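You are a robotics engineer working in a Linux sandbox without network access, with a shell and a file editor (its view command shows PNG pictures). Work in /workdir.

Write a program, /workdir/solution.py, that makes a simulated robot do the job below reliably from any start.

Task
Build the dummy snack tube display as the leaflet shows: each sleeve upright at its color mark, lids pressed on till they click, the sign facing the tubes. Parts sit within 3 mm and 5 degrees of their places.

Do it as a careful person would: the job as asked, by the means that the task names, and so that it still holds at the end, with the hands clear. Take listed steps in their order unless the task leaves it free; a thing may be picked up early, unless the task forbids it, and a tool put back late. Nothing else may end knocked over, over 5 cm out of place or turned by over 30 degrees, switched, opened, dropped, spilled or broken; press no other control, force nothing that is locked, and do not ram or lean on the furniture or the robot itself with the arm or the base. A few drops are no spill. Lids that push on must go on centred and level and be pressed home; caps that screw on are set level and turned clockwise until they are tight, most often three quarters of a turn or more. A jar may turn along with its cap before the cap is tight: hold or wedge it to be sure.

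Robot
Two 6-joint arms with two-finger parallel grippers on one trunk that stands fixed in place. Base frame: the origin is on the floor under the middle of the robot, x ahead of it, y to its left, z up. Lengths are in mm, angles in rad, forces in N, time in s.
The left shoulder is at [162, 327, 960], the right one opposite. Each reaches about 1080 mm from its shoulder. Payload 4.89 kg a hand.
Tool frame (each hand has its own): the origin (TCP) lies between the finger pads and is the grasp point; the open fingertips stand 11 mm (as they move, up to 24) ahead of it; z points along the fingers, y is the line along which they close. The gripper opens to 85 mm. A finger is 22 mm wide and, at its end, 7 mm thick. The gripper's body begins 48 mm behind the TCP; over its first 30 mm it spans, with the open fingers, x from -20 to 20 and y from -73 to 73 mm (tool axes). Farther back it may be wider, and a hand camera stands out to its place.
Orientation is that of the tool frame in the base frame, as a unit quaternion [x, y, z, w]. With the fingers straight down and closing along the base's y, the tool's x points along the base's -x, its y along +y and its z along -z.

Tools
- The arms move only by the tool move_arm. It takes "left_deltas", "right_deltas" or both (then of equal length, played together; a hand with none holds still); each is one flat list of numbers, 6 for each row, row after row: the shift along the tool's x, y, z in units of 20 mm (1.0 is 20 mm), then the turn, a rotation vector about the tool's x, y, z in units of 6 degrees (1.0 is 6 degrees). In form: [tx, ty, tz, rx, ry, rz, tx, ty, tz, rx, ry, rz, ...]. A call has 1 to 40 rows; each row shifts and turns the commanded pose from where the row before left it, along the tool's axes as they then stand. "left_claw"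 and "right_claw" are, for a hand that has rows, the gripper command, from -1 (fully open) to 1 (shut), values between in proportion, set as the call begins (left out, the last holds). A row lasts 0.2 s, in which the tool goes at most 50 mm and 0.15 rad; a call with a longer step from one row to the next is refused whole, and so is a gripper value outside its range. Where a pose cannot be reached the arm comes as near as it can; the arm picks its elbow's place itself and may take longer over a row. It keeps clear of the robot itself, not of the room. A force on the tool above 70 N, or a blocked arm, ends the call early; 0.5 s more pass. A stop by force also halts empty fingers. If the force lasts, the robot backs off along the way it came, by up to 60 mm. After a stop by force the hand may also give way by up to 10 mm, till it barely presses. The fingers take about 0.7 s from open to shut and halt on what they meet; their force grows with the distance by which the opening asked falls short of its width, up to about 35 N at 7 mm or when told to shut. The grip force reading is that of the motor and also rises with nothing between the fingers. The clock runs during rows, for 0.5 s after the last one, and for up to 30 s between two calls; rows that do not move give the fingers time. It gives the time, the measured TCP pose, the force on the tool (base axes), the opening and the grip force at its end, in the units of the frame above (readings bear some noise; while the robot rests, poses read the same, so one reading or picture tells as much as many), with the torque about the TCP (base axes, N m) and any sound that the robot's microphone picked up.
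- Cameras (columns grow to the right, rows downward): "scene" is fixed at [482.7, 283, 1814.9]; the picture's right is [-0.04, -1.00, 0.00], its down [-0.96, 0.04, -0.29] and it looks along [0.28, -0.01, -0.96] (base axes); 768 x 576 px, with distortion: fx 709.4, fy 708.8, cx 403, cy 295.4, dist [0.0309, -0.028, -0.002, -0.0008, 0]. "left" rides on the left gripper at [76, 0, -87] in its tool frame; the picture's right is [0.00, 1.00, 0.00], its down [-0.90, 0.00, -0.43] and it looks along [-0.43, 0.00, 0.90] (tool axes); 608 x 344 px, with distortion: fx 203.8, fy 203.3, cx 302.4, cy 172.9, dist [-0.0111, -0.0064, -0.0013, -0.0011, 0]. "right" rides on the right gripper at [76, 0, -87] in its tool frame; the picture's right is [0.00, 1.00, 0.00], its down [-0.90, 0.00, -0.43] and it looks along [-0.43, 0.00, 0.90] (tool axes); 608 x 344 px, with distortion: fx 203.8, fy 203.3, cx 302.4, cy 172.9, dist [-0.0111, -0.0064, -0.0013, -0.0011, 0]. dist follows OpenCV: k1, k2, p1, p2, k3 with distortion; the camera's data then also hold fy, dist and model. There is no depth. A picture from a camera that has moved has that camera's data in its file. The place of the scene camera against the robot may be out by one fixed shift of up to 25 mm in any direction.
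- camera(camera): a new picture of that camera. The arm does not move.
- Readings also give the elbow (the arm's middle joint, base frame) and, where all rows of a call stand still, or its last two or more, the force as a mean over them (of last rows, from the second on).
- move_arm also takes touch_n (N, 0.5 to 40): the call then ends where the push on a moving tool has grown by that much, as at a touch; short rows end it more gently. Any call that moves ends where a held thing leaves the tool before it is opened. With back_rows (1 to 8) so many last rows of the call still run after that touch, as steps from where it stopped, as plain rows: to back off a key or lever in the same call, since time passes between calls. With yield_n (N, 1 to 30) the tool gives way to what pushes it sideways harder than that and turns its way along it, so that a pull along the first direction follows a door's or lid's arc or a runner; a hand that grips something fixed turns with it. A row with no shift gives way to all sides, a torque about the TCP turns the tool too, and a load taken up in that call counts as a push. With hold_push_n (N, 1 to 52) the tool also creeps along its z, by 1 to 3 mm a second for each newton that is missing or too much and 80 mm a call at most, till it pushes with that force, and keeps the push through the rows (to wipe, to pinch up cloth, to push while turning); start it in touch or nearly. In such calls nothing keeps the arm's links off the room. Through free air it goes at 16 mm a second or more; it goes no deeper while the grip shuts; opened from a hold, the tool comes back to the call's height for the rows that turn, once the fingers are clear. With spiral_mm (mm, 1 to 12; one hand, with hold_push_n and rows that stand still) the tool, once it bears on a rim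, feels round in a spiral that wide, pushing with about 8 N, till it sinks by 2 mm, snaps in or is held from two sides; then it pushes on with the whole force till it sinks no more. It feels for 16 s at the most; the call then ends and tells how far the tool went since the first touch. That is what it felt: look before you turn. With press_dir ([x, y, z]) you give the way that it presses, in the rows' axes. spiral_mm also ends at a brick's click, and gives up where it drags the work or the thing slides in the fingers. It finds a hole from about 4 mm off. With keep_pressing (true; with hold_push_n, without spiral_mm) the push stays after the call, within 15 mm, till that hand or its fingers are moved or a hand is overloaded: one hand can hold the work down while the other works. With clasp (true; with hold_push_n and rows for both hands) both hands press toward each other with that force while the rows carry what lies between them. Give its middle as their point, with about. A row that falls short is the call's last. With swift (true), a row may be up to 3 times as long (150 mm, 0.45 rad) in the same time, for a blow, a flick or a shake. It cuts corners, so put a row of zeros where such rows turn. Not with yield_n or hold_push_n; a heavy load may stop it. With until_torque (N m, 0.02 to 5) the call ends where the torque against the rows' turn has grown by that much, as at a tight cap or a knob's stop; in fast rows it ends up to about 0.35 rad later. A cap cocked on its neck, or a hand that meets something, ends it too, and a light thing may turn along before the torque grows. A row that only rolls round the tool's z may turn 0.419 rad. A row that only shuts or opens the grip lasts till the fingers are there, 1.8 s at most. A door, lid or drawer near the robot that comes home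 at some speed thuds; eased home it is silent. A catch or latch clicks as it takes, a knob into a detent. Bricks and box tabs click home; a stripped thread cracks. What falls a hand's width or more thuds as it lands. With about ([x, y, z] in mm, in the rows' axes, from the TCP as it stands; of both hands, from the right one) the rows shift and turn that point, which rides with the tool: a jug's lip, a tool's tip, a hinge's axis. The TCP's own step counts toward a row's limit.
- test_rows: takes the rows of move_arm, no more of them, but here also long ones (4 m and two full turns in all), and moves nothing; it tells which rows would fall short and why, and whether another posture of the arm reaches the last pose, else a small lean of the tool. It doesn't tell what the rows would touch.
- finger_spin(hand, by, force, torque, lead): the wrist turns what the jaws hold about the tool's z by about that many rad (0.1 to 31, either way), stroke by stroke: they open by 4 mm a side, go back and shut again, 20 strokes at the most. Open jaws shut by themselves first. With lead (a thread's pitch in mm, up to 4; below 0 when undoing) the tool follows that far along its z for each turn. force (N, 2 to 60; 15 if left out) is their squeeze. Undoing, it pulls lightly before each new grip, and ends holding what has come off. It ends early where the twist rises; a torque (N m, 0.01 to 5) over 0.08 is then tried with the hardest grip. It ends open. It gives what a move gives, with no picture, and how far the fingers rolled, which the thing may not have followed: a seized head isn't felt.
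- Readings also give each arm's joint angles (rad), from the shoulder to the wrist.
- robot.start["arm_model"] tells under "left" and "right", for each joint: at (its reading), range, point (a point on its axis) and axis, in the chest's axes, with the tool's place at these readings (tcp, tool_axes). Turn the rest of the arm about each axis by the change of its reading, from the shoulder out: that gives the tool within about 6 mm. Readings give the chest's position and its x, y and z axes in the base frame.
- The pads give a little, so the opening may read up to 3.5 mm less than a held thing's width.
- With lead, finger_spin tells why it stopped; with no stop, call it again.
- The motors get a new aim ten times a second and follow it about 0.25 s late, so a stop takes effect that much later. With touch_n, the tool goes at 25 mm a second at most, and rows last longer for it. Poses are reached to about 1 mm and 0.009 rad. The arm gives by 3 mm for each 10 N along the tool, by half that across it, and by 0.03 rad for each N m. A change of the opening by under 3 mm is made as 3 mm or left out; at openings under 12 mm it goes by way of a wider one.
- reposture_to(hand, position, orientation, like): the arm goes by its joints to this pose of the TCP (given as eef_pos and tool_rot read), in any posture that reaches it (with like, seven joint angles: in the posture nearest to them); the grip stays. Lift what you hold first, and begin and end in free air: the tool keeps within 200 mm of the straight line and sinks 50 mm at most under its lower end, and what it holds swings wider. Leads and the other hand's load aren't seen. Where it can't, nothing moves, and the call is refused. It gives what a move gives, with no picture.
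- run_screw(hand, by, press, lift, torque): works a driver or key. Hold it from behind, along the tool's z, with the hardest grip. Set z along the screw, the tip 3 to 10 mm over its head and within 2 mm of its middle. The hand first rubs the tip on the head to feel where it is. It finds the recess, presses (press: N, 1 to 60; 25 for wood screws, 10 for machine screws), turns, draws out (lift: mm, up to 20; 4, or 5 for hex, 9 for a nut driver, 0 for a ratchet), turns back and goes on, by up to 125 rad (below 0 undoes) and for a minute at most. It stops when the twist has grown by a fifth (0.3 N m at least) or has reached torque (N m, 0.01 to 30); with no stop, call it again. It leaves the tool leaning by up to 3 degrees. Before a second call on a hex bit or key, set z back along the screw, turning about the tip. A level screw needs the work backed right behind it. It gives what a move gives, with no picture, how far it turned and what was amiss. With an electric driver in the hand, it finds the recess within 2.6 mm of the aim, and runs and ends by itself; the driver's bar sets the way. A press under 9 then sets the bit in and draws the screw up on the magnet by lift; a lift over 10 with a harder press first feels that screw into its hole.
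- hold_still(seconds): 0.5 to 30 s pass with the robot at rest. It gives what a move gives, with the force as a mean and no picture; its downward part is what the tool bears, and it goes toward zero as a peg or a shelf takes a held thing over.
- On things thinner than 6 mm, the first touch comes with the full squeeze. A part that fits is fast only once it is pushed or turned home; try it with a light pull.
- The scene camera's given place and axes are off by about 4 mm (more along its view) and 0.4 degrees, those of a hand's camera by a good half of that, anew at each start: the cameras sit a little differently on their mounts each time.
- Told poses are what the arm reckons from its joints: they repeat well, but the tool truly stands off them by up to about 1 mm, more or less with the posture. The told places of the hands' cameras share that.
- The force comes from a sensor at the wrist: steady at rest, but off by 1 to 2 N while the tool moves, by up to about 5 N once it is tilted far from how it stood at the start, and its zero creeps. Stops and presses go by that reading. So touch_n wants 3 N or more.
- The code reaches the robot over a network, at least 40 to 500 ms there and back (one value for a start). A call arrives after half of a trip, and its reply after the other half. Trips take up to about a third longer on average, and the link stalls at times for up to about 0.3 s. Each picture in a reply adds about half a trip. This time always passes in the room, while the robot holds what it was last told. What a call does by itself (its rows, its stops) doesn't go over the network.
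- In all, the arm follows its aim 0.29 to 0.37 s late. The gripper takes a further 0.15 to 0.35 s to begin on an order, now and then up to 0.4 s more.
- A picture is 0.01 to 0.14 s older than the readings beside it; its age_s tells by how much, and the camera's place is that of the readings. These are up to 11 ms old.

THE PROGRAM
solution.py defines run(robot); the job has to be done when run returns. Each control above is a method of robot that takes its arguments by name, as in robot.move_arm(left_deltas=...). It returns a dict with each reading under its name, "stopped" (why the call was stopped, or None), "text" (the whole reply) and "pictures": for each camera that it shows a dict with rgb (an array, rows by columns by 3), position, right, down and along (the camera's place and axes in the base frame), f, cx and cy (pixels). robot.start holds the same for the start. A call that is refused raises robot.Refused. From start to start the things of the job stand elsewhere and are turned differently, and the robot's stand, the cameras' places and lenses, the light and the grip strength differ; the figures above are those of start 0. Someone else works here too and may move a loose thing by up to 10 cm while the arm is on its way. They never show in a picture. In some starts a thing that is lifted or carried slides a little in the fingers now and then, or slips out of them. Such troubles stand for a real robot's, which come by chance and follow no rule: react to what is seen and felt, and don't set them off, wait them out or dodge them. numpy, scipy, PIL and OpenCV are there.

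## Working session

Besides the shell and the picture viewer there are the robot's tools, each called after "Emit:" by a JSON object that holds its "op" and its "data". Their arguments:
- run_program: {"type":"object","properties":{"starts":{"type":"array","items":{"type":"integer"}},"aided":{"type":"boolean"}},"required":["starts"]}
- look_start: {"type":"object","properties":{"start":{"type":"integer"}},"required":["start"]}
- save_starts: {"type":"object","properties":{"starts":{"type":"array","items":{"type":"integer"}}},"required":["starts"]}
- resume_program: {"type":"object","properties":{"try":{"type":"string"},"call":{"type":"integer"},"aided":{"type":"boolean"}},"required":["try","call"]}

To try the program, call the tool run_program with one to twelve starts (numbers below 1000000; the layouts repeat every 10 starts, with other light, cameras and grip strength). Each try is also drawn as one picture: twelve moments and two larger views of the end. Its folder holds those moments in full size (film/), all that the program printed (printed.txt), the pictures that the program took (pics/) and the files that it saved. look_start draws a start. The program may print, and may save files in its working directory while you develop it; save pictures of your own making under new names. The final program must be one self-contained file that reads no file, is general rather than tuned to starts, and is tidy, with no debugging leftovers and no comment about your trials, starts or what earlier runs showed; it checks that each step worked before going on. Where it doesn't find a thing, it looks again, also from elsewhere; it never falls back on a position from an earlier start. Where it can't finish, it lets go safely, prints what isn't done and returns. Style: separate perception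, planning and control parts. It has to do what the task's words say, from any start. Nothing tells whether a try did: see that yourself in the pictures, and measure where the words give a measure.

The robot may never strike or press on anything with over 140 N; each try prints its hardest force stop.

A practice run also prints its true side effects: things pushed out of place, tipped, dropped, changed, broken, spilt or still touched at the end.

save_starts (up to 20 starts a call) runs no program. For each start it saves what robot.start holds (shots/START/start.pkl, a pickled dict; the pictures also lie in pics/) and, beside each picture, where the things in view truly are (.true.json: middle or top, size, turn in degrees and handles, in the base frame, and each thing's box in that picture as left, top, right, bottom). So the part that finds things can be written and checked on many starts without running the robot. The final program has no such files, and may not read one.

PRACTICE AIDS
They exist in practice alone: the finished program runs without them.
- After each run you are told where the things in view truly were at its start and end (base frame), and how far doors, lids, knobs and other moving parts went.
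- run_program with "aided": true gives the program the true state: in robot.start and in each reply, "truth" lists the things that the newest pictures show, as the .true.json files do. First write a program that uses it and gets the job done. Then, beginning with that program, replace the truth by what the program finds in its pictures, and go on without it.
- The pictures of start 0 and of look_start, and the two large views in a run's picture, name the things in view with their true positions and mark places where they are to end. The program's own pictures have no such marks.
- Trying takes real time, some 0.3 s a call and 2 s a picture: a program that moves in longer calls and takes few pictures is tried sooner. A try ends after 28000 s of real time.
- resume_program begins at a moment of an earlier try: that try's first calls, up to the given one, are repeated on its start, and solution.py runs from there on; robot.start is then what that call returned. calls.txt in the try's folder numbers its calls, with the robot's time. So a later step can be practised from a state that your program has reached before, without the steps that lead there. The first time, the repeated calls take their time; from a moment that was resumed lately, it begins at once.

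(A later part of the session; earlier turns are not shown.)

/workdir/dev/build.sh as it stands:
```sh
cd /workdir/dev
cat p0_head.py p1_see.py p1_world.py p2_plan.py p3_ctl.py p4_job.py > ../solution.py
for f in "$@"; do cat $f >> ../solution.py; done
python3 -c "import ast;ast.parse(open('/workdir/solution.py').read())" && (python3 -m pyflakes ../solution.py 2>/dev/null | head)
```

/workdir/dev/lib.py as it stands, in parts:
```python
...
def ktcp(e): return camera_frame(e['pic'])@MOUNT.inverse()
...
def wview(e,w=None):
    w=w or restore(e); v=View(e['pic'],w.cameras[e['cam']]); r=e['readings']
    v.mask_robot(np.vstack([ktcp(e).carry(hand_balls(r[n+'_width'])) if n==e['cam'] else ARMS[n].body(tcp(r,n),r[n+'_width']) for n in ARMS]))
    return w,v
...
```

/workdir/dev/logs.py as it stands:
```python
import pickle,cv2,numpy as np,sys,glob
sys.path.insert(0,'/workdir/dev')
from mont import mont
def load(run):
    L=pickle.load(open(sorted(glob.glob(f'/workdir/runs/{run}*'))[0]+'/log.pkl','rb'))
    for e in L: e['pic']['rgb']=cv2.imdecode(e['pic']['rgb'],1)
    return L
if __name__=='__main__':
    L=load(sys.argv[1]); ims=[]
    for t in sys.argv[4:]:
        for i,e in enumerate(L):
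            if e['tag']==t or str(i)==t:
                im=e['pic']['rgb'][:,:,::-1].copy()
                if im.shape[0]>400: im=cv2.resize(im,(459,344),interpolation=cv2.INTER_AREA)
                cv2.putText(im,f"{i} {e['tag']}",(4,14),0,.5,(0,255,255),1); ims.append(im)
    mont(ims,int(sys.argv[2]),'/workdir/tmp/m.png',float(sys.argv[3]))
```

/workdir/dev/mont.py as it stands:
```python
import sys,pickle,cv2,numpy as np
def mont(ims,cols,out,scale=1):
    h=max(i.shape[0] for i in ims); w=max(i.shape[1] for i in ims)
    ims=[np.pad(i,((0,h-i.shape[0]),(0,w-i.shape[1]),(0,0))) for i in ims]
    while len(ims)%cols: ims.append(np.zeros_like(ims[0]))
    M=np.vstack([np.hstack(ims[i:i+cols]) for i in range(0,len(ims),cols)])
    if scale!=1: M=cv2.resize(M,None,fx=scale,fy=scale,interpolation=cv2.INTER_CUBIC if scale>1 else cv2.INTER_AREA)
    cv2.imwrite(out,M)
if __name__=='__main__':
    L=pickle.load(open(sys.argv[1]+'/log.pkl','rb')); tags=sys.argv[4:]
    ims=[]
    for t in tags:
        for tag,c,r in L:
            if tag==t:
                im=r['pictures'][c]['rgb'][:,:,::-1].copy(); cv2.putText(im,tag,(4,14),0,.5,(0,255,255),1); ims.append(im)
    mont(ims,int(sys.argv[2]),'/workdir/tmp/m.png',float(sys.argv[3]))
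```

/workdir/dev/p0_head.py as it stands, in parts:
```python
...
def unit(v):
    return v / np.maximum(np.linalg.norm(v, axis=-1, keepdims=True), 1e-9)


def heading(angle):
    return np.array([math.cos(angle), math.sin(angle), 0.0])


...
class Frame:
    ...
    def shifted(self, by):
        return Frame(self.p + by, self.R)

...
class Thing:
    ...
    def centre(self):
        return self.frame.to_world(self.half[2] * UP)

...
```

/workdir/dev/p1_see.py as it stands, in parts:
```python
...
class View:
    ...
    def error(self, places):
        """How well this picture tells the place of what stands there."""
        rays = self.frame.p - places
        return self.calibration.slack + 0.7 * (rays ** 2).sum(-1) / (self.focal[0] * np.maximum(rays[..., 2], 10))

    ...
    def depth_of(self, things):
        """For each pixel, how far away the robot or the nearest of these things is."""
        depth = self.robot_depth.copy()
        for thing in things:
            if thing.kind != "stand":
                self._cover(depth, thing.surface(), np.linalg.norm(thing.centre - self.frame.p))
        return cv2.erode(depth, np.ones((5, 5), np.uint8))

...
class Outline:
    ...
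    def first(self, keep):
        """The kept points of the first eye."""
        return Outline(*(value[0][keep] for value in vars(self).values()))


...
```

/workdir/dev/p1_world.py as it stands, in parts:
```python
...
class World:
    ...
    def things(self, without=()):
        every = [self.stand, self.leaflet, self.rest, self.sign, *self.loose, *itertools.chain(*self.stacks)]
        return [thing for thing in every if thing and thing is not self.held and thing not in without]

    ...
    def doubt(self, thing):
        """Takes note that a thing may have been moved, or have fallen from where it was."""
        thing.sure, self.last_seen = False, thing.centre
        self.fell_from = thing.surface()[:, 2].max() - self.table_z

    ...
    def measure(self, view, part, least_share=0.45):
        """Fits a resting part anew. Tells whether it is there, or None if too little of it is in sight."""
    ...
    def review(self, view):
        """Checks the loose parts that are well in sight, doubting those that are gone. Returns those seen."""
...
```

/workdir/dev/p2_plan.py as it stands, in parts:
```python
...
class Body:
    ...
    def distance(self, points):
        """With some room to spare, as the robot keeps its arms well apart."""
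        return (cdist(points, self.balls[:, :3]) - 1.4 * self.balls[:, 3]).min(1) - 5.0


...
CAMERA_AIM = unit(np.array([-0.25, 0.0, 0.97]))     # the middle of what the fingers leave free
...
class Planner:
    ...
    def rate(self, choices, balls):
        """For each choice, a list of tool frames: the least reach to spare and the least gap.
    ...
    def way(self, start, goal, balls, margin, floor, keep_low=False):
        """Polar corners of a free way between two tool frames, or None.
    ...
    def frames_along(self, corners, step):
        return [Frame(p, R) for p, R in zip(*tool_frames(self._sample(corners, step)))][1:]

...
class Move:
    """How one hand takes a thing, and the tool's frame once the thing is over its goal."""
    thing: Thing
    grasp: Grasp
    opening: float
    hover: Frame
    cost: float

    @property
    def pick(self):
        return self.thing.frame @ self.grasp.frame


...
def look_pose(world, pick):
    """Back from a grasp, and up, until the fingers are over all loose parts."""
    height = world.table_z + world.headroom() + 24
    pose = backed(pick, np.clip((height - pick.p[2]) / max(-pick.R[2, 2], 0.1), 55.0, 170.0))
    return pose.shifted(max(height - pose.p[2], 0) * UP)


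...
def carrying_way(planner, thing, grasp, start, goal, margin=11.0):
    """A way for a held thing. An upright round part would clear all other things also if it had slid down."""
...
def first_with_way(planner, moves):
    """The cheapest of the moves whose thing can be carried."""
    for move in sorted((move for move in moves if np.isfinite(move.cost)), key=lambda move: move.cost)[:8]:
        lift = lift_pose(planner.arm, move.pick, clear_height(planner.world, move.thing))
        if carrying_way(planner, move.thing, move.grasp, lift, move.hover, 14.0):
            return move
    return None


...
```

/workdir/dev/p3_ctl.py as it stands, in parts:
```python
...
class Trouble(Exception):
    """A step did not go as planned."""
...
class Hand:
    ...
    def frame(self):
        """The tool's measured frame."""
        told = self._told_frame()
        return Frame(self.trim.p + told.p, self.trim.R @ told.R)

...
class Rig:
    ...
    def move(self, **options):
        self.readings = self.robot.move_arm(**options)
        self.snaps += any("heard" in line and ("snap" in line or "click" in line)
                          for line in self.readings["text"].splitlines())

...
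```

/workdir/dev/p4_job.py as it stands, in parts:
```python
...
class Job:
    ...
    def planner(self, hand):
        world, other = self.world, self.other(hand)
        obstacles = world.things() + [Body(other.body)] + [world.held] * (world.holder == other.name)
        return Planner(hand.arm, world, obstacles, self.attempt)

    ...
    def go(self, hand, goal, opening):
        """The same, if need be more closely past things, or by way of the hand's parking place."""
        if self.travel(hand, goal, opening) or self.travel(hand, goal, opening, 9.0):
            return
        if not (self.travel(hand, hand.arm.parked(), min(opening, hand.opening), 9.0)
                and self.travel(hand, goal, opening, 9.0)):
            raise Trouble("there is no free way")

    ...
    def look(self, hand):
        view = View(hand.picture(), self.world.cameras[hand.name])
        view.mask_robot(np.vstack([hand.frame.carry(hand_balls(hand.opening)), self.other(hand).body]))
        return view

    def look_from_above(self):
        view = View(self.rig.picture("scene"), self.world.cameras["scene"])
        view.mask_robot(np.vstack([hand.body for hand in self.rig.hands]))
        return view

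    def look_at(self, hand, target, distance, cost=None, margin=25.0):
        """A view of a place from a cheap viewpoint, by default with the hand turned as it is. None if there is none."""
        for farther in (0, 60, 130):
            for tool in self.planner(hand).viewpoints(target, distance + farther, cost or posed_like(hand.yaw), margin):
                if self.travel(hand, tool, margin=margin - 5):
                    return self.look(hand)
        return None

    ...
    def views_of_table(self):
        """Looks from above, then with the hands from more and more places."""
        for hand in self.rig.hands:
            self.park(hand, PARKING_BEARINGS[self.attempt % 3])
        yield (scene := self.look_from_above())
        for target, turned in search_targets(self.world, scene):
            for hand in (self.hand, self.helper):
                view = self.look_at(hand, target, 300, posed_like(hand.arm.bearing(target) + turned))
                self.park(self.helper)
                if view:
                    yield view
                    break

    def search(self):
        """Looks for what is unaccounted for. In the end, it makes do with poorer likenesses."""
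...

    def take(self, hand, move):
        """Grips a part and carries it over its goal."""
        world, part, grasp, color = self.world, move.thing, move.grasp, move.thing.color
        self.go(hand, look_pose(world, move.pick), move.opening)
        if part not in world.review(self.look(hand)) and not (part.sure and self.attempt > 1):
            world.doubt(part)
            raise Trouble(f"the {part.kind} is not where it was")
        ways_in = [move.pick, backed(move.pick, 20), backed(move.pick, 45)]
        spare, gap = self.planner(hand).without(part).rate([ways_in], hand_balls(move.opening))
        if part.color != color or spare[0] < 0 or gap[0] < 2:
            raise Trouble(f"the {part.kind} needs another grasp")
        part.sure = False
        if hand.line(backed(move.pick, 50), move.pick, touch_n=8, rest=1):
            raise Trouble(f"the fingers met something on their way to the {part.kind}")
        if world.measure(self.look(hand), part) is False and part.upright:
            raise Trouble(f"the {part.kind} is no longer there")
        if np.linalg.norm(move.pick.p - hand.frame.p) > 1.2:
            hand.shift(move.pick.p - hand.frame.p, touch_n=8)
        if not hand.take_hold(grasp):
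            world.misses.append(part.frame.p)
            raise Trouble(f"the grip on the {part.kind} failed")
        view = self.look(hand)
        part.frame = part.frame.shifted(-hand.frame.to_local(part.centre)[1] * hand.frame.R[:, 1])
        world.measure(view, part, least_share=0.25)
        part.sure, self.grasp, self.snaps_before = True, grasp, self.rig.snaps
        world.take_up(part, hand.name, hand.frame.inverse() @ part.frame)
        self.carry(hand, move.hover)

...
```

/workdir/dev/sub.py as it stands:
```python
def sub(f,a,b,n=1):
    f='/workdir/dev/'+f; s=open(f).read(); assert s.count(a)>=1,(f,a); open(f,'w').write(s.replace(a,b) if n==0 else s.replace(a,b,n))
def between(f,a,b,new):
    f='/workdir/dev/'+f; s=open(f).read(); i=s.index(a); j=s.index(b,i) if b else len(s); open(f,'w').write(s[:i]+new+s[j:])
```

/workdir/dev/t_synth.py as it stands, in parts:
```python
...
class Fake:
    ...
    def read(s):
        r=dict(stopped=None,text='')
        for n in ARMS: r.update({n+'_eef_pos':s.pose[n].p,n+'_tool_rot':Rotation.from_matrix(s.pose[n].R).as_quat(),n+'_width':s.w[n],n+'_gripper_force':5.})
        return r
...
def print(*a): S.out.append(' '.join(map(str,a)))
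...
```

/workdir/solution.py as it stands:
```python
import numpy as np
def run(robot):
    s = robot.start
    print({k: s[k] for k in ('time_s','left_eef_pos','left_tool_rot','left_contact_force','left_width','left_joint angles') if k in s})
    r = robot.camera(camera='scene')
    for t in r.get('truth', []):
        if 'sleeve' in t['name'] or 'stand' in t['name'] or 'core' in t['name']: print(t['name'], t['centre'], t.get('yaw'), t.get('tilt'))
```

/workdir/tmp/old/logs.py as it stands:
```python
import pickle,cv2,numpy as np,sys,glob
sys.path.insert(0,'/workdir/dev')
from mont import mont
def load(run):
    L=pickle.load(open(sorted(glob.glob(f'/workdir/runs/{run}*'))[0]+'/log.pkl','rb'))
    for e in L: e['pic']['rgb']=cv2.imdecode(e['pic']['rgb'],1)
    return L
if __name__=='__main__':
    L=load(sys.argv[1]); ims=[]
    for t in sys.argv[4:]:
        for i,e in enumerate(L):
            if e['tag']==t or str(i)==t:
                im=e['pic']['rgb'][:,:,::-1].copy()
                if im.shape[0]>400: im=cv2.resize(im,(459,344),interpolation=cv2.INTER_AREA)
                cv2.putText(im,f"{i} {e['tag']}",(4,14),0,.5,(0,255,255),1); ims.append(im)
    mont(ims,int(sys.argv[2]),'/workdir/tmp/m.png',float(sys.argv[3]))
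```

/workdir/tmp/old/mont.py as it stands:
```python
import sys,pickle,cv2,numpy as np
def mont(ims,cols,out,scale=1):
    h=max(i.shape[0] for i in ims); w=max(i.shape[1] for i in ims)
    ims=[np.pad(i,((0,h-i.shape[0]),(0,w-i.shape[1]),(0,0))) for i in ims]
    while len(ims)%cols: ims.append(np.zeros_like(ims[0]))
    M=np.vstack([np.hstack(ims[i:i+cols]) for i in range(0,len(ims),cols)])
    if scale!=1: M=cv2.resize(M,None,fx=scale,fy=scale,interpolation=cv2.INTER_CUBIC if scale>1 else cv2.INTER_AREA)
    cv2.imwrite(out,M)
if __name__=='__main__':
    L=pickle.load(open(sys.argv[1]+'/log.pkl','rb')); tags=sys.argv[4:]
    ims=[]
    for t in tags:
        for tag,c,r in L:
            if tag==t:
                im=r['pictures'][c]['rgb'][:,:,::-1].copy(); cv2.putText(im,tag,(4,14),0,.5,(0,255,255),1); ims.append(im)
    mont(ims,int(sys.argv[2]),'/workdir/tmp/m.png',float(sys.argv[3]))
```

```bash
cd /workdir/dev; python3 - <<'E'
from sub import *
sub('p2_plan.py','''    hover: Frame
    cost: float

    @property''','''    hover: Frame
    cost: float
    places: np.ndarray = None       # through which the tool is to carry it

    @property''')
sub('p2_plan.py','''        if carrying_way(planner, move.thing, move.grasp, lift, move.hover, 14.0):
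            return move
    return None
''','''        way = carrying_way(planner, move.thing, move.grasp, lift, move.hover, 14.0)
        if way:
            return replace(move, places=np.array([frame.p for frame in planner.frames_along(way, 20.0)]))
    return None


def near_way(world, move):
    """The loose parts that someone could move into the way of a move, the nearest first."""
    gaps = {part: cdist([part.centre[:2]], move.places[:, :2]).min() for part in world.loose if part is not move.thing}
    return sorted((part for part in gaps if gaps[part] < 160), key=gaps.get)
''')
sub('p4_job.py','''    def take(self, hand, move):
        """Grips a part and carries it over its goal."""
        world, part, grasp, color = self.world, move.thing, move.grasp, move.thing.color
        self.go(hand, look_pose(world, move.pick), move.opening)
        if part not in world.review(self.look(hand)) and not (part.sure and self.attempt > 1):
            world.doubt(part)
            raise Trouble(f"the {part.kind} is not where it was")
''','''    def approach(self, hand, move):
        """Brings the hand over a part and makes sure of its place. Returns the parts that are seen from there."""
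        world, part = self.world, move.thing
        self.go(hand, look_pose(world, move.pick), move.opening)
        seen = world.review(self.look(hand))
        if part not in seen and not (part.sure and self.attempt > 1):
            world.doubt(part)
            raise Trouble(f"the {part.kind} is not where it was")
        return seen

    def check_way(self, hand, move, seen):
        """Makes sure of the parts along a move's way. The hand goes to look at those that no camera shows."""
        world, over = self.world, hand.aim
        if any(part not in seen for part in near_way(world, move)):
            seen += world.review(self.look_from_above())
        for part in near_way(world, move):
            view = part.sure and part not in seen and self.look_at(hand, part.centre, 260)
            seen += world.review(view) if view else []
        if hand.aim is not over:
            self.approach(hand, move)
        if not all(part.sure for part in world.loose):
            raise Trouble("a part nearby is not where it was")

    def take(self, hand, move):
        """Grips a part and carries it over its goal."""
        world, part, grasp, color = self.world, move.thing, move.grasp, move.thing.color
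        seen = self.approach(hand, move)
        if self.attempt < 4:
            self.check_way(hand, move, seen)
''')
E
grep -n "look_from_above\|def look\|review" t_synth.py | head; sh build.sh dbg.py; python3 lint.py
```

```text
69:Job.look_from_above=_above
81:World.review=lambda w,v:list(w.loose)
long way 43
3097 lines; over 120: 24 max 368
```

Emit:
{"op": "run_program", "data": {"starts": [111,258], "aided": true}}

```text
start 111: the program ran to its end; ended at 714 s after 314 calls; force stops 0; side effects: none; picture: runs/065_start111/film.png
truly, at the start (base frame, mm): display stand middle [766.0, 323.0, 751.0], turned 139.0 degrees; ballast weight middle [652.0, 117.0, 754.0], turned -93.0 degrees; wooden core middle [744.0, 671.0, 781.0], turned 74.0 degrees; green sleeve middle [775.0, 570.0, 783.0], turned 13.0 degrees; ballast weight middle [967.0, 257.0, 754.0], turned 4.0 degrees; wooden core middle [856.0, 672.0, 781.0], turned 107.0 degrees; pink sleeve middle [954.0, 567.0, 783.0], turned 56.0 degrees; ballast weight middle [981.0, 132.0, 754.0], turned 146.0 degrees; wooden core middle [981.0, 396.0, 781.0], turned 44.0 degrees; blue sleeve middle [690.0, 515.0, 783.0], turned 151.0 degrees; display sign middle [877.0, -129.0, 835.0], turned -172.0 degrees; tube lid middle [745.0, -54.0, 747.0], turned 19.0 degrees; tube lid middle [800.0, 105.0, 747.0], turned -21.0 degrees; tube lid middle [882.0, 6.0, 747.0], turned -92.0 degrees
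truly, at the end (base frame, mm): display stand middle [766.0, 323.0, 751.0], turned 139.0 degrees; green sleeve middle [842.0, 278.0, 810.0], turned 12.0 degrees; pink sleeve middle [777.0, 333.0, 810.0], turned 56.0 degrees; ballast weight middle [710.0, 391.0, 772.0], turned 147.0 degrees; blue sleeve middle [709.0, 390.0, 810.0], turned -149.0 degrees; display sign middle [737.0, 289.0, 836.0], turned 139.0 degrees; tube lid middle [709.0, 390.0, 848.0], turned 19.0 degrees; tube lid middle [777.0, 333.0, 848.0], turned -20.0 degrees; tube lid middle [842.0, 278.0, 848.0], turned -92.0 degrees
The display is built.
t=714 cpu=89 pics=122

start 258: the program ran to its end; ended at 692 s after 337 calls; force stops 0; side effects: none; picture: runs/065_start258/film.png
truly, at the start (base frame, mm): display stand middle [752.0, -418.0, 751.0], turned -133.0 degrees; ballast weight middle [657.0, -275.0, 754.0], turned -65.0 degrees; wooden core middle [823.0, -139.0, 781.0], turned 82.0 degrees; green sleeve middle [900.0, -195.0, 783.0], turned -89.0 degrees; ballast weight middle [617.0, -358.0, 754.0], turned -62.0 degrees; wooden core middle [867.0, -456.0, 781.0], turned 143.0 degrees; pink sleeve middle [926.0, -300.0, 783.0], turned 150.0 degrees; ballast weight middle [684.0, -633.0, 754.0], turned -21.0 degrees; wooden core middle [995.0, -360.0, 781.0], turned -9.0 degrees; blue sleeve middle [1014.0, -103.0, 783.0], turned -94.0 degrees; display sign middle [447.0, -695.0, 835.0], turned 126.0 degrees; tube lid middle [468.0, -528.0, 747.0], turned 131.0 degrees; tube lid middle [530.0, -457.0, 747.0], turned 41.0 degrees; tube lid middle [592.0, -703.0, 747.0], turned -92.0 degrees; sign rest middle [449.0, -693.0, 750.0], turned -144.0 degrees
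truly, at the end (base frame, mm): display stand middle [752.0, -418.0, 751.0], turned -133.0 degrees; ballast weight middle [802.0, -345.0, 772.0], turned -65.0 degrees; green sleeve middle [801.0, -344.0, 810.0], turned -88.0 degrees; ballast weight middle [742.0, -408.0, 772.0], turned -62.0 degrees; pink sleeve middle [742.0, -409.0, 810.0], turned 140.0 degrees; ballast weight middle [683.0, -473.0, 772.0], turned -20.0 degrees; blue sleeve middle [684.0, -472.0, 810.0], turned -93.0 degrees; display sign middle [785.0, -449.0, 836.0], turned -133.0 degrees; tube lid middle [684.0, -472.0, 848.0], turned 131.0 degrees; tube lid middle [742.0, -409.0, 848.0], turned 42.0 degrees; tube lid middle [801.0, -344.0, 848.0], turned -91.0 degrees; sign rest middle [449.0, -693.0, 750.0], turned -145.0 degrees; mold panel middle [281.0, -876.0, 773.0], turned -45.0 degrees; mold panel middle [255.0, -902.0, 773.0], turned -45.0 degrees
The display is built.
t=692 cpu=92 pics=131
```

```bash
cd /workdir/runs; for r in 065_start111 065_start258; do echo $r; grep -E "^==|check_way|approach|!!|False" $r/trace.txt | grep -v "^ \. " | awk '{if($1=="==")printf "\n%s %s %s:", $3,$4,$5; else printf " %s", ($1=="#"? $3"/"$4 : $0)}' | sed 's/take\///g; s/left\///g; s/right\///g' ; echo; done
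```

```text
065_start111

weight [967.6 257.1: approach scene/check_way check_way/look_at check_way/approach
weight [653.2 117.: approach
weight [981.3 131.8: approach scene/check_way
core [981.4 396.: approach scene/check_way
core [743.4 670.4: approach
core [856.4 672.4: approach
sleeve blue [690.5: approach
sleeve green [775.4: approach
sleeve pink [954.1: approach
lid [801. 104.6: approach
lid [882.6 5.9: approach scene/check_way
lid [745.2 -55.2: approach !! The display is built.
065_start258

weight [ 616.9: approach scene/check_way
weight [ 683.6: approach scene/check_way
weight [ 656.6: approach scene/check_way
core [ 867.6: approach
core [ 995.2: approach
core [ 824.: approach scene/check_way check_way/look_at check_way/approach
sleeve pink [: approach
sleeve green [: approach scene/check_way
sleeve blue [1013.5: approach scene/check_way check_way/look_at check_way/approach
lid [ 529.1: approach
lid [ 467.3: approach
lid [ 591.8: approach !! The display is built.
```

```bash
cd /workdir/dev; cat > t_nb.py <<'E'
exec(open('lib.py').read())
import collections
rng=np.random.default_rng(0); C=collections.Counter()
for r in ('065_start111','065_start258'):
    L=pickle.load(open(f'/workdir/runs/{r}/log.pkl','rb'))
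    for e in L:
        if not ('approach' in e['tag'] or 'check_way' in e['tag']): continue
        e['pic']=dict(e['pic'],rgb=cv2.imdecode(e['pic']['rgb'],1))
        w,v=wview(e); cam='scene' if e['cam']=='scene' else 'hand'
        for p in w.loose:
            f,err=p.frame,p.error
            if v.error(f.p)>=v.calibration.slack+4: continue
            C[cam,'true place',w.measure(v,p)]+=1
            for _ in range(2):
                p.frame,p.error=f.shifted(rng.uniform(40,100)*heading(rng.uniform(0,6.3))),err
                if min(t.distance(p.frame.p+10*UP) for t in w.things([p]))>32 and v.error(p.frame.p)<v.calibration.slack+4:
                    o=w.measure(v,p); C[cam,'wrong place',o]+=1
                    if o: print('false seen',r,e['tag'],p.kind,p.frame.p,f.p)
            p.frame,p.error=f,err
for k in sorted(C,key=str): print(k,C[k])
E
time python3 t_nb.py
```

```text
('hand', 'true place', None) 74
('hand', 'true place', True) 71
('hand', 'wrong place', False) 75
('hand', 'wrong place', None) 128
('scene', 'true place', None) 28
('scene', 'true place', True) 54
('scene', 'wrong place', False) 82
('scene', 'wrong place', None) 39
real	0m18.231s
user	0m14.453s
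sys	0m0.311s
```

```bash
cd /workdir/dev; python3 - <<'E'
from sub import *
sub('p4_job.py','''            seen += world.review(view) if view else []
''','''            if view:
                seen += world.review(view)
                if part not in seen:
                    world.doubt(part)
''')
sub('p4_job.py','''        if self.attempt < 4:
            self.check_way''','''        if self.attempt < 3:
            self.check_way''')
E
cat > t_nb2.py <<'E'
exec(open('lib.py').read())
for r in ('065_start111','065_start258'):
    L=pickle.load(open(f'/workdir/runs/{r}/log.pkl','rb'))
    for e in L:
        if e['tag']!='check_way/look_at': continue
        e['pic']=dict(e['pic'],rgb=cv2.imdecode(e['pic']['rgb'],1))
        w,v=wview(e); aim=ktcp(e).R@CAMERA_AIM
        p=max(w.loose,key=lambda p:unit(p.centre-v.frame.p)@aim); print(p.kind,p.centre,w.measure(v,p),rate(v,p.kind,p.frame,v.depth_of(w.things([p]))))
E
python3 t_nb2.py; sh build.sh; python3 lint.py; cp ../solution.py cand_066.txt; tar czf ../bak/dev_066.tgz *.py *.sh
```

```text
core [982.   396.36 782.17] True (np.float64(0.6027761065695768), np.float64(1.0))
lid [ 529.23 -456.61  748.3 ] True (np.float64(0.9624210202955498), np.float64(1.0))
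lid [ 529.74 -457.6   748.3 ] True (np.float64(0.9559910814176383), np.float64(1.0))
long way 43
2971 lines; over 120: 0 max 120
```

Emit:
{"op": "run_program", "data": {"starts": [120,121,122,123,124,125,126,127,128,129]}}

```text
start 120: the program ran to its end; ended at 681 s after 326 calls; force stops 0; side effects: none; picture: runs/066_start120/film.png
truly, at the start (base frame, mm): display stand middle [809.0, 293.0, 751.0], turned -88.0 degrees; ballast weight middle [704.0, 99.0, 754.0], turned -179.0 degrees; wooden core middle [752.0, 489.0, 781.0], turned -59.0 degrees; green sleeve middle [754.0, 579.0, 783.0], turned 65.0 degrees; ballast weight middle [944.0, 350.0, 754.0], turned -56.0 degrees; wooden core middle [664.0, 391.0, 781.0], turned 46.0 degrees; pink sleeve middle [843.0, 582.0, 783.0], turned 11.0 degrees; ballast weight middle [680.0, 253.0, 754.0], turned 141.0 degrees; wooden core middle [870.0, 480.0, 781.0], turned 95.0 degrees; blue sleeve middle [668.0, 620.0, 783.0], turned -111.0 degrees; display sign middle [830.0, -108.0, 835.0], turned -162.0 degrees; tube lid middle [673.0, -7.0, 747.0], turned 149.0 degrees; tube lid middle [857.0, 92.0, 747.0], turned 74.0 degrees; tube lid middle [975.0, 64.0, 747.0], turned 166.0 degrees; sign rest middle [829.0, -105.0, 750.0], turned -72.0 degrees
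truly, at the end (base frame, mm): display stand middle [809.0, 293.0, 751.0], turned -88.0 degrees; ballast weight middle [799.0, 206.0, 772.0], turned -178.0 degrees; green sleeve middle [792.0, 379.0, 810.0], turned 36.0 degrees; ballast weight middle [792.0, 379.0, 772.0], turned -56.0 degrees; pink sleeve middle [796.0, 293.0, 810.0], turned -49.0 degrees; ballast weight middle [795.0, 292.0, 772.0], turned 141.0 degrees; blue sleeve middle [799.0, 205.0, 810.0], turned -111.0 degrees; display sign middle [854.0, 296.0, 836.0], turned -88.0 degrees; tube lid middle [792.0, 379.0, 848.0], turned 149.0 degrees; tube lid middle [796.0, 293.0, 848.0], turned 75.0 degrees; tube lid middle [799.0, 205.0, 848.0], turned 127.0 degrees
The display is built.

start 121: the program ran to its end; ended at 731 s after 335 calls; force stops 0; side effects: none; picture: runs/066_start121/film.png
truly, at the start (base frame, mm): display stand middle [766.0, 323.0, 751.0], turned 139.0 degrees; ballast weight middle [652.0, 117.0, 754.0], turned -93.0 degrees; wooden core middle [744.0, 671.0, 781.0], turned 74.0 degrees; green sleeve middle [775.0, 570.0, 783.0], turned 13.0 degrees; ballast weight middle [967.0, 257.0, 754.0], turned 4.0 degrees; wooden core middle [856.0, 672.0, 781.0], turned 107.0 degrees; pink sleeve middle [954.0, 567.0, 783.0], turned 56.0 degrees; ballast weight middle [981.0, 132.0, 754.0], turned 146.0 degrees; wooden core middle [981.0, 396.0, 781.0], turned 44.0 degrees; blue sleeve middle [690.0, 515.0, 783.0], turned 151.0 degrees; display sign middle [877.0, -129.0, 835.0], turned -172.0 degrees; tube lid middle [745.0, -54.0, 747.0], turned 19.0 degrees; tube lid middle [800.0, 105.0, 747.0], turned -21.0 degrees; tube lid middle [882.0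, 6.0, 747.0], turned -92.0 degrees
truly, at the end (base frame, mm): display stand middle [766.0, 323.0, 751.0], turned 139.0 degrees; ballast weight middle [841.0, 277.0, 772.0], turned -93.0 degrees; green sleeve middle [842.0, 277.0, 810.0], turned 12.0 degrees; ballast weight middle [775.0, 334.0, 772.0], turned 4.0 degrees; pink sleeve middle [775.0, 334.0, 810.0], turned 56.0 degrees; ballast weight middle [710.0, 391.0, 772.0], turned 146.0 degrees; blue sleeve middle [710.0, 391.0, 810.0], turned -149.0 degrees; display sign middle [737.0, 289.0, 836.0], turned 139.0 degrees; tube lid middle [710.0, 391.0, 848.0], turned 20.0 degrees; tube lid middle [775.0, 334.0, 848.0], turned -21.0 degrees; tube lid middle [842.0, 277.0, 848.0], turned -92.0 degrees
The display is built.

start 122: the program ran to its end; ended at 838 s after 342 calls; force stops 0; side effects: none; picture: runs/066_start122/film.png
truly, at the start (base frame, mm): display stand middle [820.0, 306.0, 751.0], turned -90.0 degrees; ballast weight middle [956.0, 230.0, 754.0], turned 6.0 degrees; wooden core middle [711.0, 684.0, 781.0], turned 75.0 degrees; green sleeve middle [788.0, 551.0, 783.0], turned -105.0 degrees; ballast weight middle [670.0, 169.0, 754.0], turned -35.0 degrees; wooden core middle [972.0, 438.0, 781.0], turned -61.0 degrees; pink sleeve middle [967.0, 556.0, 783.0], turned -126.0 degrees; ballast weight middle [924.0, 116.0, 754.0], turned 13.0 degrees; wooden core middle [710.0, 445.0, 781.0], turned 36.0 degrees; blue sleeve middle [678.0, 567.0, 783.0], turned 159.0 degrees; display sign middle [772.0, -129.0, 835.0], turned -150.0 degrees; tube lid middle [667.0, -6.0, 747.0], turned 3.0 degrees; tube lid middle [771.0, 87.0, 747.0], turned -99.0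 degrees; tube lid middle [933.0, -34.0, 747.0], turned 97.0 degrees; sign rest middle [771.0, -126.0, 750.0], turned -60.0 degrees
truly, at the end (base frame, mm): display stand middle [820.0, 306.0, 751.0], turned -90.0 degrees; ballast weight middle [807.0, 306.0, 772.0], turned 6.0 degrees; green sleeve middle [807.0, 393.0, 810.0], turned -126.0 degrees; ballast weight middle [806.0, 392.0, 772.0], turned -35.0 degrees; pink sleeve middle [807.0, 307.0, 810.0], turned -115.0 degrees; ballast weight middle [806.0, 219.0, 772.0], turned 13.0 degrees; blue sleeve middle [806.0, 219.0, 810.0], turned 159.0 degrees; display sign middle [865.0, 306.0, 836.0], turned -90.0 degrees; tube lid middle [806.0, 219.0, 848.0], turned 3.0 degrees; tube lid middle [807.0, 307.0, 848.0], turned -99.0 degrees; tube lid middle [807.0, 393.0, 848.0], turned 67.0 degrees
adding a weight: the weight is no longer there
The display is built.

start 123: the program ran to its end; ended at 640 s after 330 calls; force stops 0; side effects: none; picture: runs/066_start123/film.png
truly, at the start (base frame, mm): display stand middle [850.0, 446.0, 751.0], turned -91.0 degrees; ballast weight middle [655.0, 307.0, 754.0], turned 160.0 degrees; wooden core middle [972.0, 466.0, 781.0], turned 116.0 degrees; green sleeve middle [710.0, 441.0, 783.0], turned 141.0 degrees; ballast weight middle [755.0, 173.0, 754.0], turned -173.0 degrees; wooden core middle [973.0, 265.0, 781.0], turned -42.0 degrees; pink sleeve middle [855.0, 688.0, 783.0], turned -175.0 degrees; ballast weight middle [909.0, 169.0, 754.0], turned 94.0 degrees; wooden core middle [985.0, 665.0, 781.0], turned -162.0 degrees; blue sleeve middle [689.0, 585.0, 783.0], turned -99.0 degrees; display sign middle [796.0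, -122.0, 835.0], turned -146.0 degrees; tube lid middle [700.0, 14.0, 747.0], turned -34.0 degrees; tube lid middle [823.0, 87.0, 747.0], turned -166.0 degrees; tube lid middle [998.0, 72.0, 747.0], turned 53.0 degrees; sign rest middle [795.0, -120.0, 750.0], turned -56.0 degrees
truly, at the end (base frame, mm): display stand middle [851.0, 446.0, 751.0], turned -91.0 degrees; ballast weight middle [837.0, 447.0, 772.0], turned 160.0 degrees; green sleeve middle [839.0, 533.0, 810.0], turned 150.0 degrees; ballast weight middle [838.0, 534.0, 772.0], turned -173.0 degrees; pink sleeve middle [837.0, 447.0, 810.0], turned -175.0 degrees; ballast weight middle [836.0, 359.0, 772.0], turned 94.0 degrees; blue sleeve middle [836.0, 359.0, 810.0], turned -99.0 degrees; display sign middle [895.0, 445.0, 836.0], turned -91.0 degrees; tube lid middle [839.0, 533.0, 848.0], turned -35.0 degrees; tube lid middle [837.0, 447.0, 848.0], turned -166.0 degrees; tube lid middle [836.0, 359.0, 848.0], turned -6.0 degrees
The display is built.

start 124: the program ran to its end; ended at 989 s after 365 calls; force stops 0; side effects: none; picture: runs/066_start124/film.png
truly, at the start (base frame, mm): display stand middle [848.0, 307.0, 751.0], turned -68.0 degrees; ballast weight middle [649.0, 112.0, 754.0], turned -71.0 degrees; wooden core middle [666.0, 577.0, 781.0], turned 133.0 degrees; green sleeve middle [863.0, 606.0, 783.0], turned 169.0 degrees; ballast weight middle [671.0, 280.0, 754.0], turned 72.0 degrees; wooden core middle [687.0, 427.0, 781.0], turned -167.0 degrees; pink sleeve middle [969.0, 566.0, 783.0], turned 15.0 degrees; ballast weight middle [992.0, 1.0, 754.0], turned -50.0 degrees; wooden core middle [884.0, 501.0, 781.0], turned 166.0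 degrees; blue sleeve middle [694.0, 665.0, 783.0], turned -46.0 degrees; display sign middle [916.0, -116.0, 835.0], turned -150.0 degrees; tube lid middle [768.0, 102.0, 747.0], turned -73.0 degrees; tube lid middle [707.0, -15.0, 747.0], turned 174.0 degrees; tube lid middle [892.0, 9.0, 747.0], turned 164.0 degrees
truly, at the end (base frame, mm): display stand middle [848.0, 307.0, 751.0], turned -68.0 degrees; ballast weight middle [867.0, 221.0, 772.0], turned -71.0 degrees; green sleeve middle [802.0, 382.0, 810.0], turned 168.0 degrees; ballast weight middle [835.0, 301.0, 772.0], turned 72.0 degrees; pink sleeve middle [835.0, 301.0, 810.0], turned 5.0 degrees; ballast weight middle [802.0, 382.0, 772.0], turned -50.0 degrees; blue sleeve middle [867.0, 221.0, 810.0], turned -46.0 degrees; display sign middle [889.0, 324.0, 836.0], turned -68.0 degrees; tube lid middle [835.0, 301.0, 848.0], turned -72.0 degrees; tube lid middle [802.0, 382.0, 848.0], turned 176.0 degrees; tube lid middle [867.0, 221.0, 848.0], turned 164.0 degrees
adding a lid: the lid is no longer there
The display is built.

start 125: the program ran to its end; ended at 833 s after 361 calls; force stops 0; side effects: none; picture: runs/066_start125/film.png
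truly, at the start (base frame, mm): display stand middle [824.0, 327.0, 751.0], turned 148.0 degrees; ballast weight middle [671.0, 128.0, 754.0], turned -96.0 degrees; wooden core middle [762.0, 520.0, 781.0], turned 113.0 degrees; green sleeve middle [760.0, 611.0, 783.0], turned 25.0 degrees; ballast weight middle [800.0, 138.0, 754.0], turned -56.0 degrees; wooden core middle [990.0, 556.0, 781.0], turned -38.0 degrees; pink sleeve middle [869.0, 545.0, 783.0], turned -87.0 degrees; ballast weight middle [968.0, 114.0, 754.0], turned -166.0 degrees; wooden core middle [829.0, 688.0, 781.0], turned 178.0 degrees; blue sleeve middle [687.0, 717.0, 783.0], turned -11.0 degrees; display sign middle [825.0, -119.0, 835.0], turned -164.0 degrees; tube lid middle [700.0, -27.0, 747.0], turned -20.0 degrees; tube lid middle [864.0, 47.0, 747.0], turned 97.0 degrees; tube lid middle [973.0, -12.0, 747.0], turned 40.0 degrees; sign rest middle [824.0, -117.0, 750.0], turned -74.0 degrees
truly, at the end (base frame, mm): display stand middle [824.0, 327.0, 751.0], turned 148.0 degrees; ballast weight middle [757.0, 386.0, 772.0], turned -99.0 degrees; green sleeve middle [906.0, 294.0, 810.0], turned 24.0 degrees; pink sleeve middle [832.0, 339.0, 810.0], turned -88.0 degrees; blue sleeve middle [758.0, 386.0, 810.0], turned -11.0 degrees; display sign middle [801.0, 289.0, 836.0], turned 148.0 degrees; tube lid middle [758.0, 386.0, 848.0], turned -20.0 degrees; tube lid middle [832.0, 339.0, 848.0], turned 97.0 degrees; tube lid middle [906.0, 294.0, 848.0], turned 40.0 degrees
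The display is built.

start 126: the program ran to its end; ended at 975 s after 419 calls; force stops 0; side effects: none; picture: runs/066_start126/film.png
truly, at the start (base frame, mm): display stand middle [811.0, 315.0, 751.0], turned -96.0 degrees; ballast weight middle [741.0, 103.0, 754.0], turned 85.0 degrees; wooden core middle [688.0, 439.0, 781.0], turned 8.0 degrees; green sleeve middle [883.0, 671.0, 783.0], turned 86.0 degrees; ballast weight middle [668.0, 287.0, 754.0], turned -87.0 degrees; wooden core middle [787.0, 562.0, 781.0], turned -103.0 degrees; pink sleeve middle [869.0, 553.0, 783.0], turned 1.0 degrees; ballast weight middle [951.0, 268.0, 754.0], turned -89.0 degrees; wooden core middle [970.0, 517.0, 781.0], turned -147.0 degrees; blue sleeve middle [687.0, 550.0, 783.0], turned -56.0 degrees; display sign middle [775.0, -130.0, 835.0], turned 157.0 degrees; tube lid middle [678.0, -18.0, 747.0], turned 162.0 degrees; tube lid middle [805.0, 21.0, 747.0], turned -95.0 degrees; tube lid middle [913.0, 104.0, 747.0], turned -164.0 degrees; sign rest middle [776.0, -128.0, 750.0], turned -113.0 degrees
truly, at the end (base frame, mm): display stand middle [811.0, 315.0, 751.0], turned -96.0 degrees; ballast weight middle [807.0, 403.0, 772.0], turned 85.0 degrees; green sleeve middle [807.0, 403.0, 810.0], turned 85.0 degrees; ballast weight middle [797.0, 316.0, 772.0], turned -87.0 degrees; pink sleeve middle [797.0, 316.0, 810.0], turned 2.0 degrees; ballast weight middle [789.0, 230.0, 772.0], turned -94.0 degrees; blue sleeve middle [788.0, 230.0, 810.0], turned -56.0 degrees; display sign middle [856.0, 311.0, 836.0], turned -96.0 degrees; tube lid middle [807.0, 403.0, 848.0], turned 171.0 degrees; tube lid middle [788.0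, 230.0, 848.0], turned -95.0 degrees; tube lid middle [797.0, 316.0, 848.0], turned -166.0 degrees
adding a weight: stopped in row 4 (left hand): the held thing left the tool; the commanded pose is now the measured one
adding a core: the core has slid far in the fingers
The display is built.

start 127: the program ran to its end; ended at 2421 s after 658 calls; force stops 0; side effects: none; picture: runs/066_start127/film.png
truly, at the start (base frame, mm): display stand middle [849.0, -453.0, 751.0], turned -98.0 degrees; ballast weight middle [751.0, -673.0, 754.0], turned 38.0 degrees; wooden core middle [608.0, -425.0, 781.0], turned 50.0 degrees; green sleeve middle [1053.0, -161.0, 783.0], turned 81.0 degrees; ballast weight middle [709.0, -306.0, 754.0], turned -92.0 degrees; wooden core middle [789.0, -208.0, 781.0], turned 12.0 degrees; pink sleeve middle [938.0, -234.0, 783.0], turned -98.0 degrees; ballast weight middle [475.0, -781.0, 754.0], turned -132.0 degrees; wooden core middle [1079.0, -256.0, 781.0], turned 105.0 degrees; blue sleeve middle [890.0, -134.0, 783.0], turned -68.0 degrees; display sign middle [510.0, -690.0, 835.0], turned 137.0 degrees; tube lid middle [542.0, -522.0, 747.0], turned -70.0 degrees; tube lid middle [632.0, -603.0, 747.0], turned 138.0 degrees; tube lid middle [786.0, -767.0, 747.0], turned 162.0 degrees; sign rest middle [512.0, -687.0, 750.0], turned -133.0 degrees
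truly, at the end (base frame, mm): display stand middle [849.0, -453.0, 751.0], turned -98.0 degrees; ballast weight middle [824.0, -538.0, 772.0], turned 38.0 degrees; wooden core middle [824.0, -538.0, 808.0], turned 49.0 degrees; green sleeve middle [848.0, -366.0, 810.0], turned 130.0 degrees; ballast weight middle [836.0, -452.0, 772.0], turned -92.0 degrees; pink sleeve middle [835.0, -452.0, 810.0], turned -98.0 degrees; ballast weight middle [848.0, -365.0, 772.0], turned -131.0 degrees; wooden core middle [848.0, -365.0, 808.0], turned 165.0 degrees; blue sleeve middle [823.0, -537.0, 810.0], turned -71.0 degrees; display sign middle [543.0, -683.0, 762.0], turned 140.0 degrees; tube lid middle [823.0, -537.0, 848.0], turned -71.0 degrees; tube lid middle [835.0, -452.0, 848.0], turned 138.0 degrees; tube lid middle [848.0, -366.0, 848.0], turned 172.0 degrees; sign rest middle [511.0, -689.0, 750.0], turned -133.0 degrees; mold panel middle [316.0, -911.0, 773.0], turned -45.0 degrees
setting up the sign: stopped in row 15 (right hand): the held thing left the tool; the commanded pose is now the measured one
finding the sign: not all things are found
finding all things: not all things are found
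finding all things: not all things are found
finding all things: not all things are found
finding all things: not all things are found
finding all things: not all things are found
finding all things: not all things are found
finding all things: not all things are found
finding all things: not all things are found
finding all things: not all things are found
finding all things: not all things are found
Not done: the sign.

start 128: the program ran to its end; ended at 769 s after 378 calls; force stops 0; side effects: none; picture: runs/066_start128/film.png
truly, at the start (base frame, mm): display stand middle [752.0, -418.0, 751.0], turned -133.0 degrees; ballast weight middle [657.0, -275.0, 754.0], turned -65.0 degrees; wooden core middle [823.0, -139.0, 781.0], turned 82.0 degrees; green sleeve middle [900.0, -195.0, 783.0], turned -89.0 degrees; ballast weight middle [617.0, -358.0, 754.0], turned -62.0 degrees; wooden core middle [867.0, -456.0, 781.0], turned 143.0 degrees; pink sleeve middle [926.0, -300.0, 783.0], turned 150.0 degrees; ballast weight middle [684.0, -633.0, 754.0], turned -21.0 degrees; wooden core middle [995.0, -360.0, 781.0], turned -9.0 degrees; blue sleeve middle [1014.0, -103.0, 783.0], turned -94.0 degrees; display sign middle [447.0, -695.0, 835.0], turned 126.0 degrees; tube lid middle [468.0, -528.0, 747.0], turned 131.0 degrees; tube lid middle [530.0, -457.0, 747.0], turned 41.0 degrees; tube lid middle [592.0, -703.0, 747.0], turned -92.0 degrees; sign rest middle [449.0, -693.0, 750.0], turned -144.0 degrees
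truly, at the end (base frame, mm): display stand middle [752.0, -418.0, 751.0], turned -133.0 degrees; ballast weight middle [801.0, -345.0, 772.0], turned -65.0 degrees; green sleeve middle [802.0, -345.0, 810.0], turned -89.0 degrees; ballast weight middle [743.0, -409.0, 772.0], turned -62.0 degrees; pink sleeve middle [742.0, -409.0, 810.0], turned 140.0 degrees; ballast weight middle [683.0, -473.0, 772.0], turned -21.0 degrees; blue sleeve middle [684.0, -472.0, 810.0], turned -94.0 degrees; display sign middle [785.0, -449.0, 836.0], turned -133.0 degrees; tube lid middle [684.0, -472.0, 848.0], turned 130.0 degrees; tube lid middle [742.0, -409.0, 848.0], turned 41.0 degrees; tube lid middle [802.0, -345.0, 848.0], turned -92.0 degrees; sign rest middle [449.0, -693.0, 750.0], turned -145.0 degrees; mold panel middle [281.0, -876.0, 773.0], turned -45.0 degrees; mold panel middle [255.0, -902.0, 773.0], turned -45.0 degrees
The display is built.

start 129: the program ran to its end; ended at 785 s after 347 calls; force stops 0; side effects: none; picture: runs/066_start129/film.png
truly, at the start (base frame, mm): display stand middle [845.0, 323.0, 751.0], turned 18.0 degrees; ballast weight middle [762.0, 106.0, 754.0], turned 88.0 degrees; wooden core middle [651.0, 690.0, 781.0], turned 162.0 degrees; green sleeve middle [764.0, 606.0, 783.0], turned 9.0 degrees; ballast weight middle [939.0, 98.0, 754.0], turned -85.0 degrees; wooden core middle [893.0, 515.0, 781.0], turned -138.0 degrees; pink sleeve middle [915.0, 658.0, 783.0], turned -120.0 degrees; ballast weight middle [946.0, -83.0, 754.0], turned 174.0 degrees; wooden core middle [658.0, 463.0, 781.0], turned 4.0 degrees; blue sleeve middle [661.0, 543.0, 783.0], turned 143.0 degrees; display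 sign middle [768.0, -104.0, 835.0], turned -169.0 degrees; tube lid middle [649.0, -1.0, 747.0], turned -68.0 degrees; tube lid middle [778.0, 1.0, 747.0], turned 179.0 degrees; tube lid middle [923.0, -2.0, 747.0], turned 171.0 degrees; mold panel middle [818.0, -479.0, 773.0], turned 0.0 degrees; mold panel middle [818.0, -443.0, 773.0], turned 0.0 degrees
truly, at the end (base frame, mm): display stand middle [845.0, 323.0, 751.0], turned 18.0 degrees; ballast weight middle [850.0, 309.0, 772.0], turned 88.0 degrees; green sleeve middle [769.0, 283.0, 810.0], turned 9.0 degrees; ballast weight middle [932.0, 337.0, 772.0], turned -85.0 degrees; pink sleeve middle [850.0, 309.0, 810.0], turned -121.0 degrees; ballast weight middle [768.0, 283.0, 772.0], turned 170.0 degrees; blue sleeve middle [932.0, 337.0, 810.0], turned 143.0 degrees; display sign middle [831.0, 366.0, 836.0], turned 18.0 degrees; tube lid middle [932.0, 337.0, 848.0], turned -68.0 degrees; tube lid middle [850.0, 309.0, 848.0], turned 169.0 degrees; tube lid middle [769.0, 283.0, 848.0], turned -180.0 degrees
adding a weight: the weight is no longer there
The display is built.
```

```bash
cd /workdir/runs/066_start127; python3 - <<'E'
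import glob,json,cv2,numpy as np
L=[l.split() for l in open('calls.txt')]
cams=[l for l in L if l[-1]=='camera']
pics=sorted(p for p in glob.glob('pics/*.png') if not p.startswith('pics/000'))
sc=[i for i,p in enumerate(pics) if 'scene' in p and int(cams[i][0])>230]
k=sc[0]
for i in range(k-8,k+2):
    j=json.load(open(pics[i][:-3]+'json')); print(cams[i],pics[i],np.round(j['position']),np.round(j['along'],2))
print(' '.join(f'{l[0]}:{l[1]}{l[3][0]}' for l in L[int(cams[k-8][0]):int(cams[k][0])]))
ims=[cv2.resize(cv2.imread(pics[i]),(608,344)) for i in (k-5,k-4,k-3,k-2,k-1,k+1)]
s=cv2.imread(pics[k]); top=np.vstack([np.hstack(ims[i:i+2]) for i in(0,2,4)])
s=cv2.resize(s,(1216,912))
cv2.imwrite('/workdir/tmp/m.png',cv2.resize(np.vstack([top,s]),None,fx=.7,fy=.7,interpolation=cv2.INTER_AREA))
E
```

```text
['257', '529.1', 's', 'camera'] pics/295_right.png [ 824. -436.  966.] [ 0.15  0.4  -0.9 ]
['261', '536.1', 's', 'camera'] pics/300_right.png [ 823. -436. 1011.] [ 0.15  0.4  -0.9 ]
['263', '540.0', 's', 'camera'] pics/302_right.png [ 774. -350.  999.] [ 0.42 -0.07 -0.9 ]
['270', '554.0', 's', 'camera'] pics/309_right.png [ 572. -523. 1065.] [-0.26 -0.7  -0.67]
['272', '556.6', 's', 'camera'] pics/311_right.png [ 677. -628. 1067.] [-0.7  -0.25 -0.67]
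['274', '562.6', 's', 'camera'] pics/314_right.png [ 501. -689. 1060.] [ 0.34 -0.27 -0.9 ]
['276', '566.3', 's', 'camera'] pics/316_right.png [ 504. -688. 1005.] [ 0.34 -0.27 -0.9 ]
['279', '569.6', 's', 'camera'] pics/319_right.png [ 502. -689. 1004.] [ 0.34 -0.27 -0.9 ]
['285', '582.7', 's', 'camera'] pics/325_scene.png [ 556. -363. 1827.] [ 0.22  0.02 -0.98]
['287', '588.0', 's', 'camera'] pics/327_right.png [ 537. -599. 1090.] [ 0.41 -0.14 -0.9 ]
258:532.2m 259:533.9m 260:536.0m 261:536.1c 262:540.0m 263:540.0c 264:541.8m 265:543.4m 266:545.3m 267:547.2m 268:548.9m 269:553.9m 270:554.0c 271:556.6m 272:556.6c 273:562.6m 274:562.6c 275:566.2m 276:566.3c 277:567.5m 278:569.6m 279:569.6c 280:572.6m 281:576.1m 282:577.9m 283:579.8m 284:582.7m 285:582.7c
```

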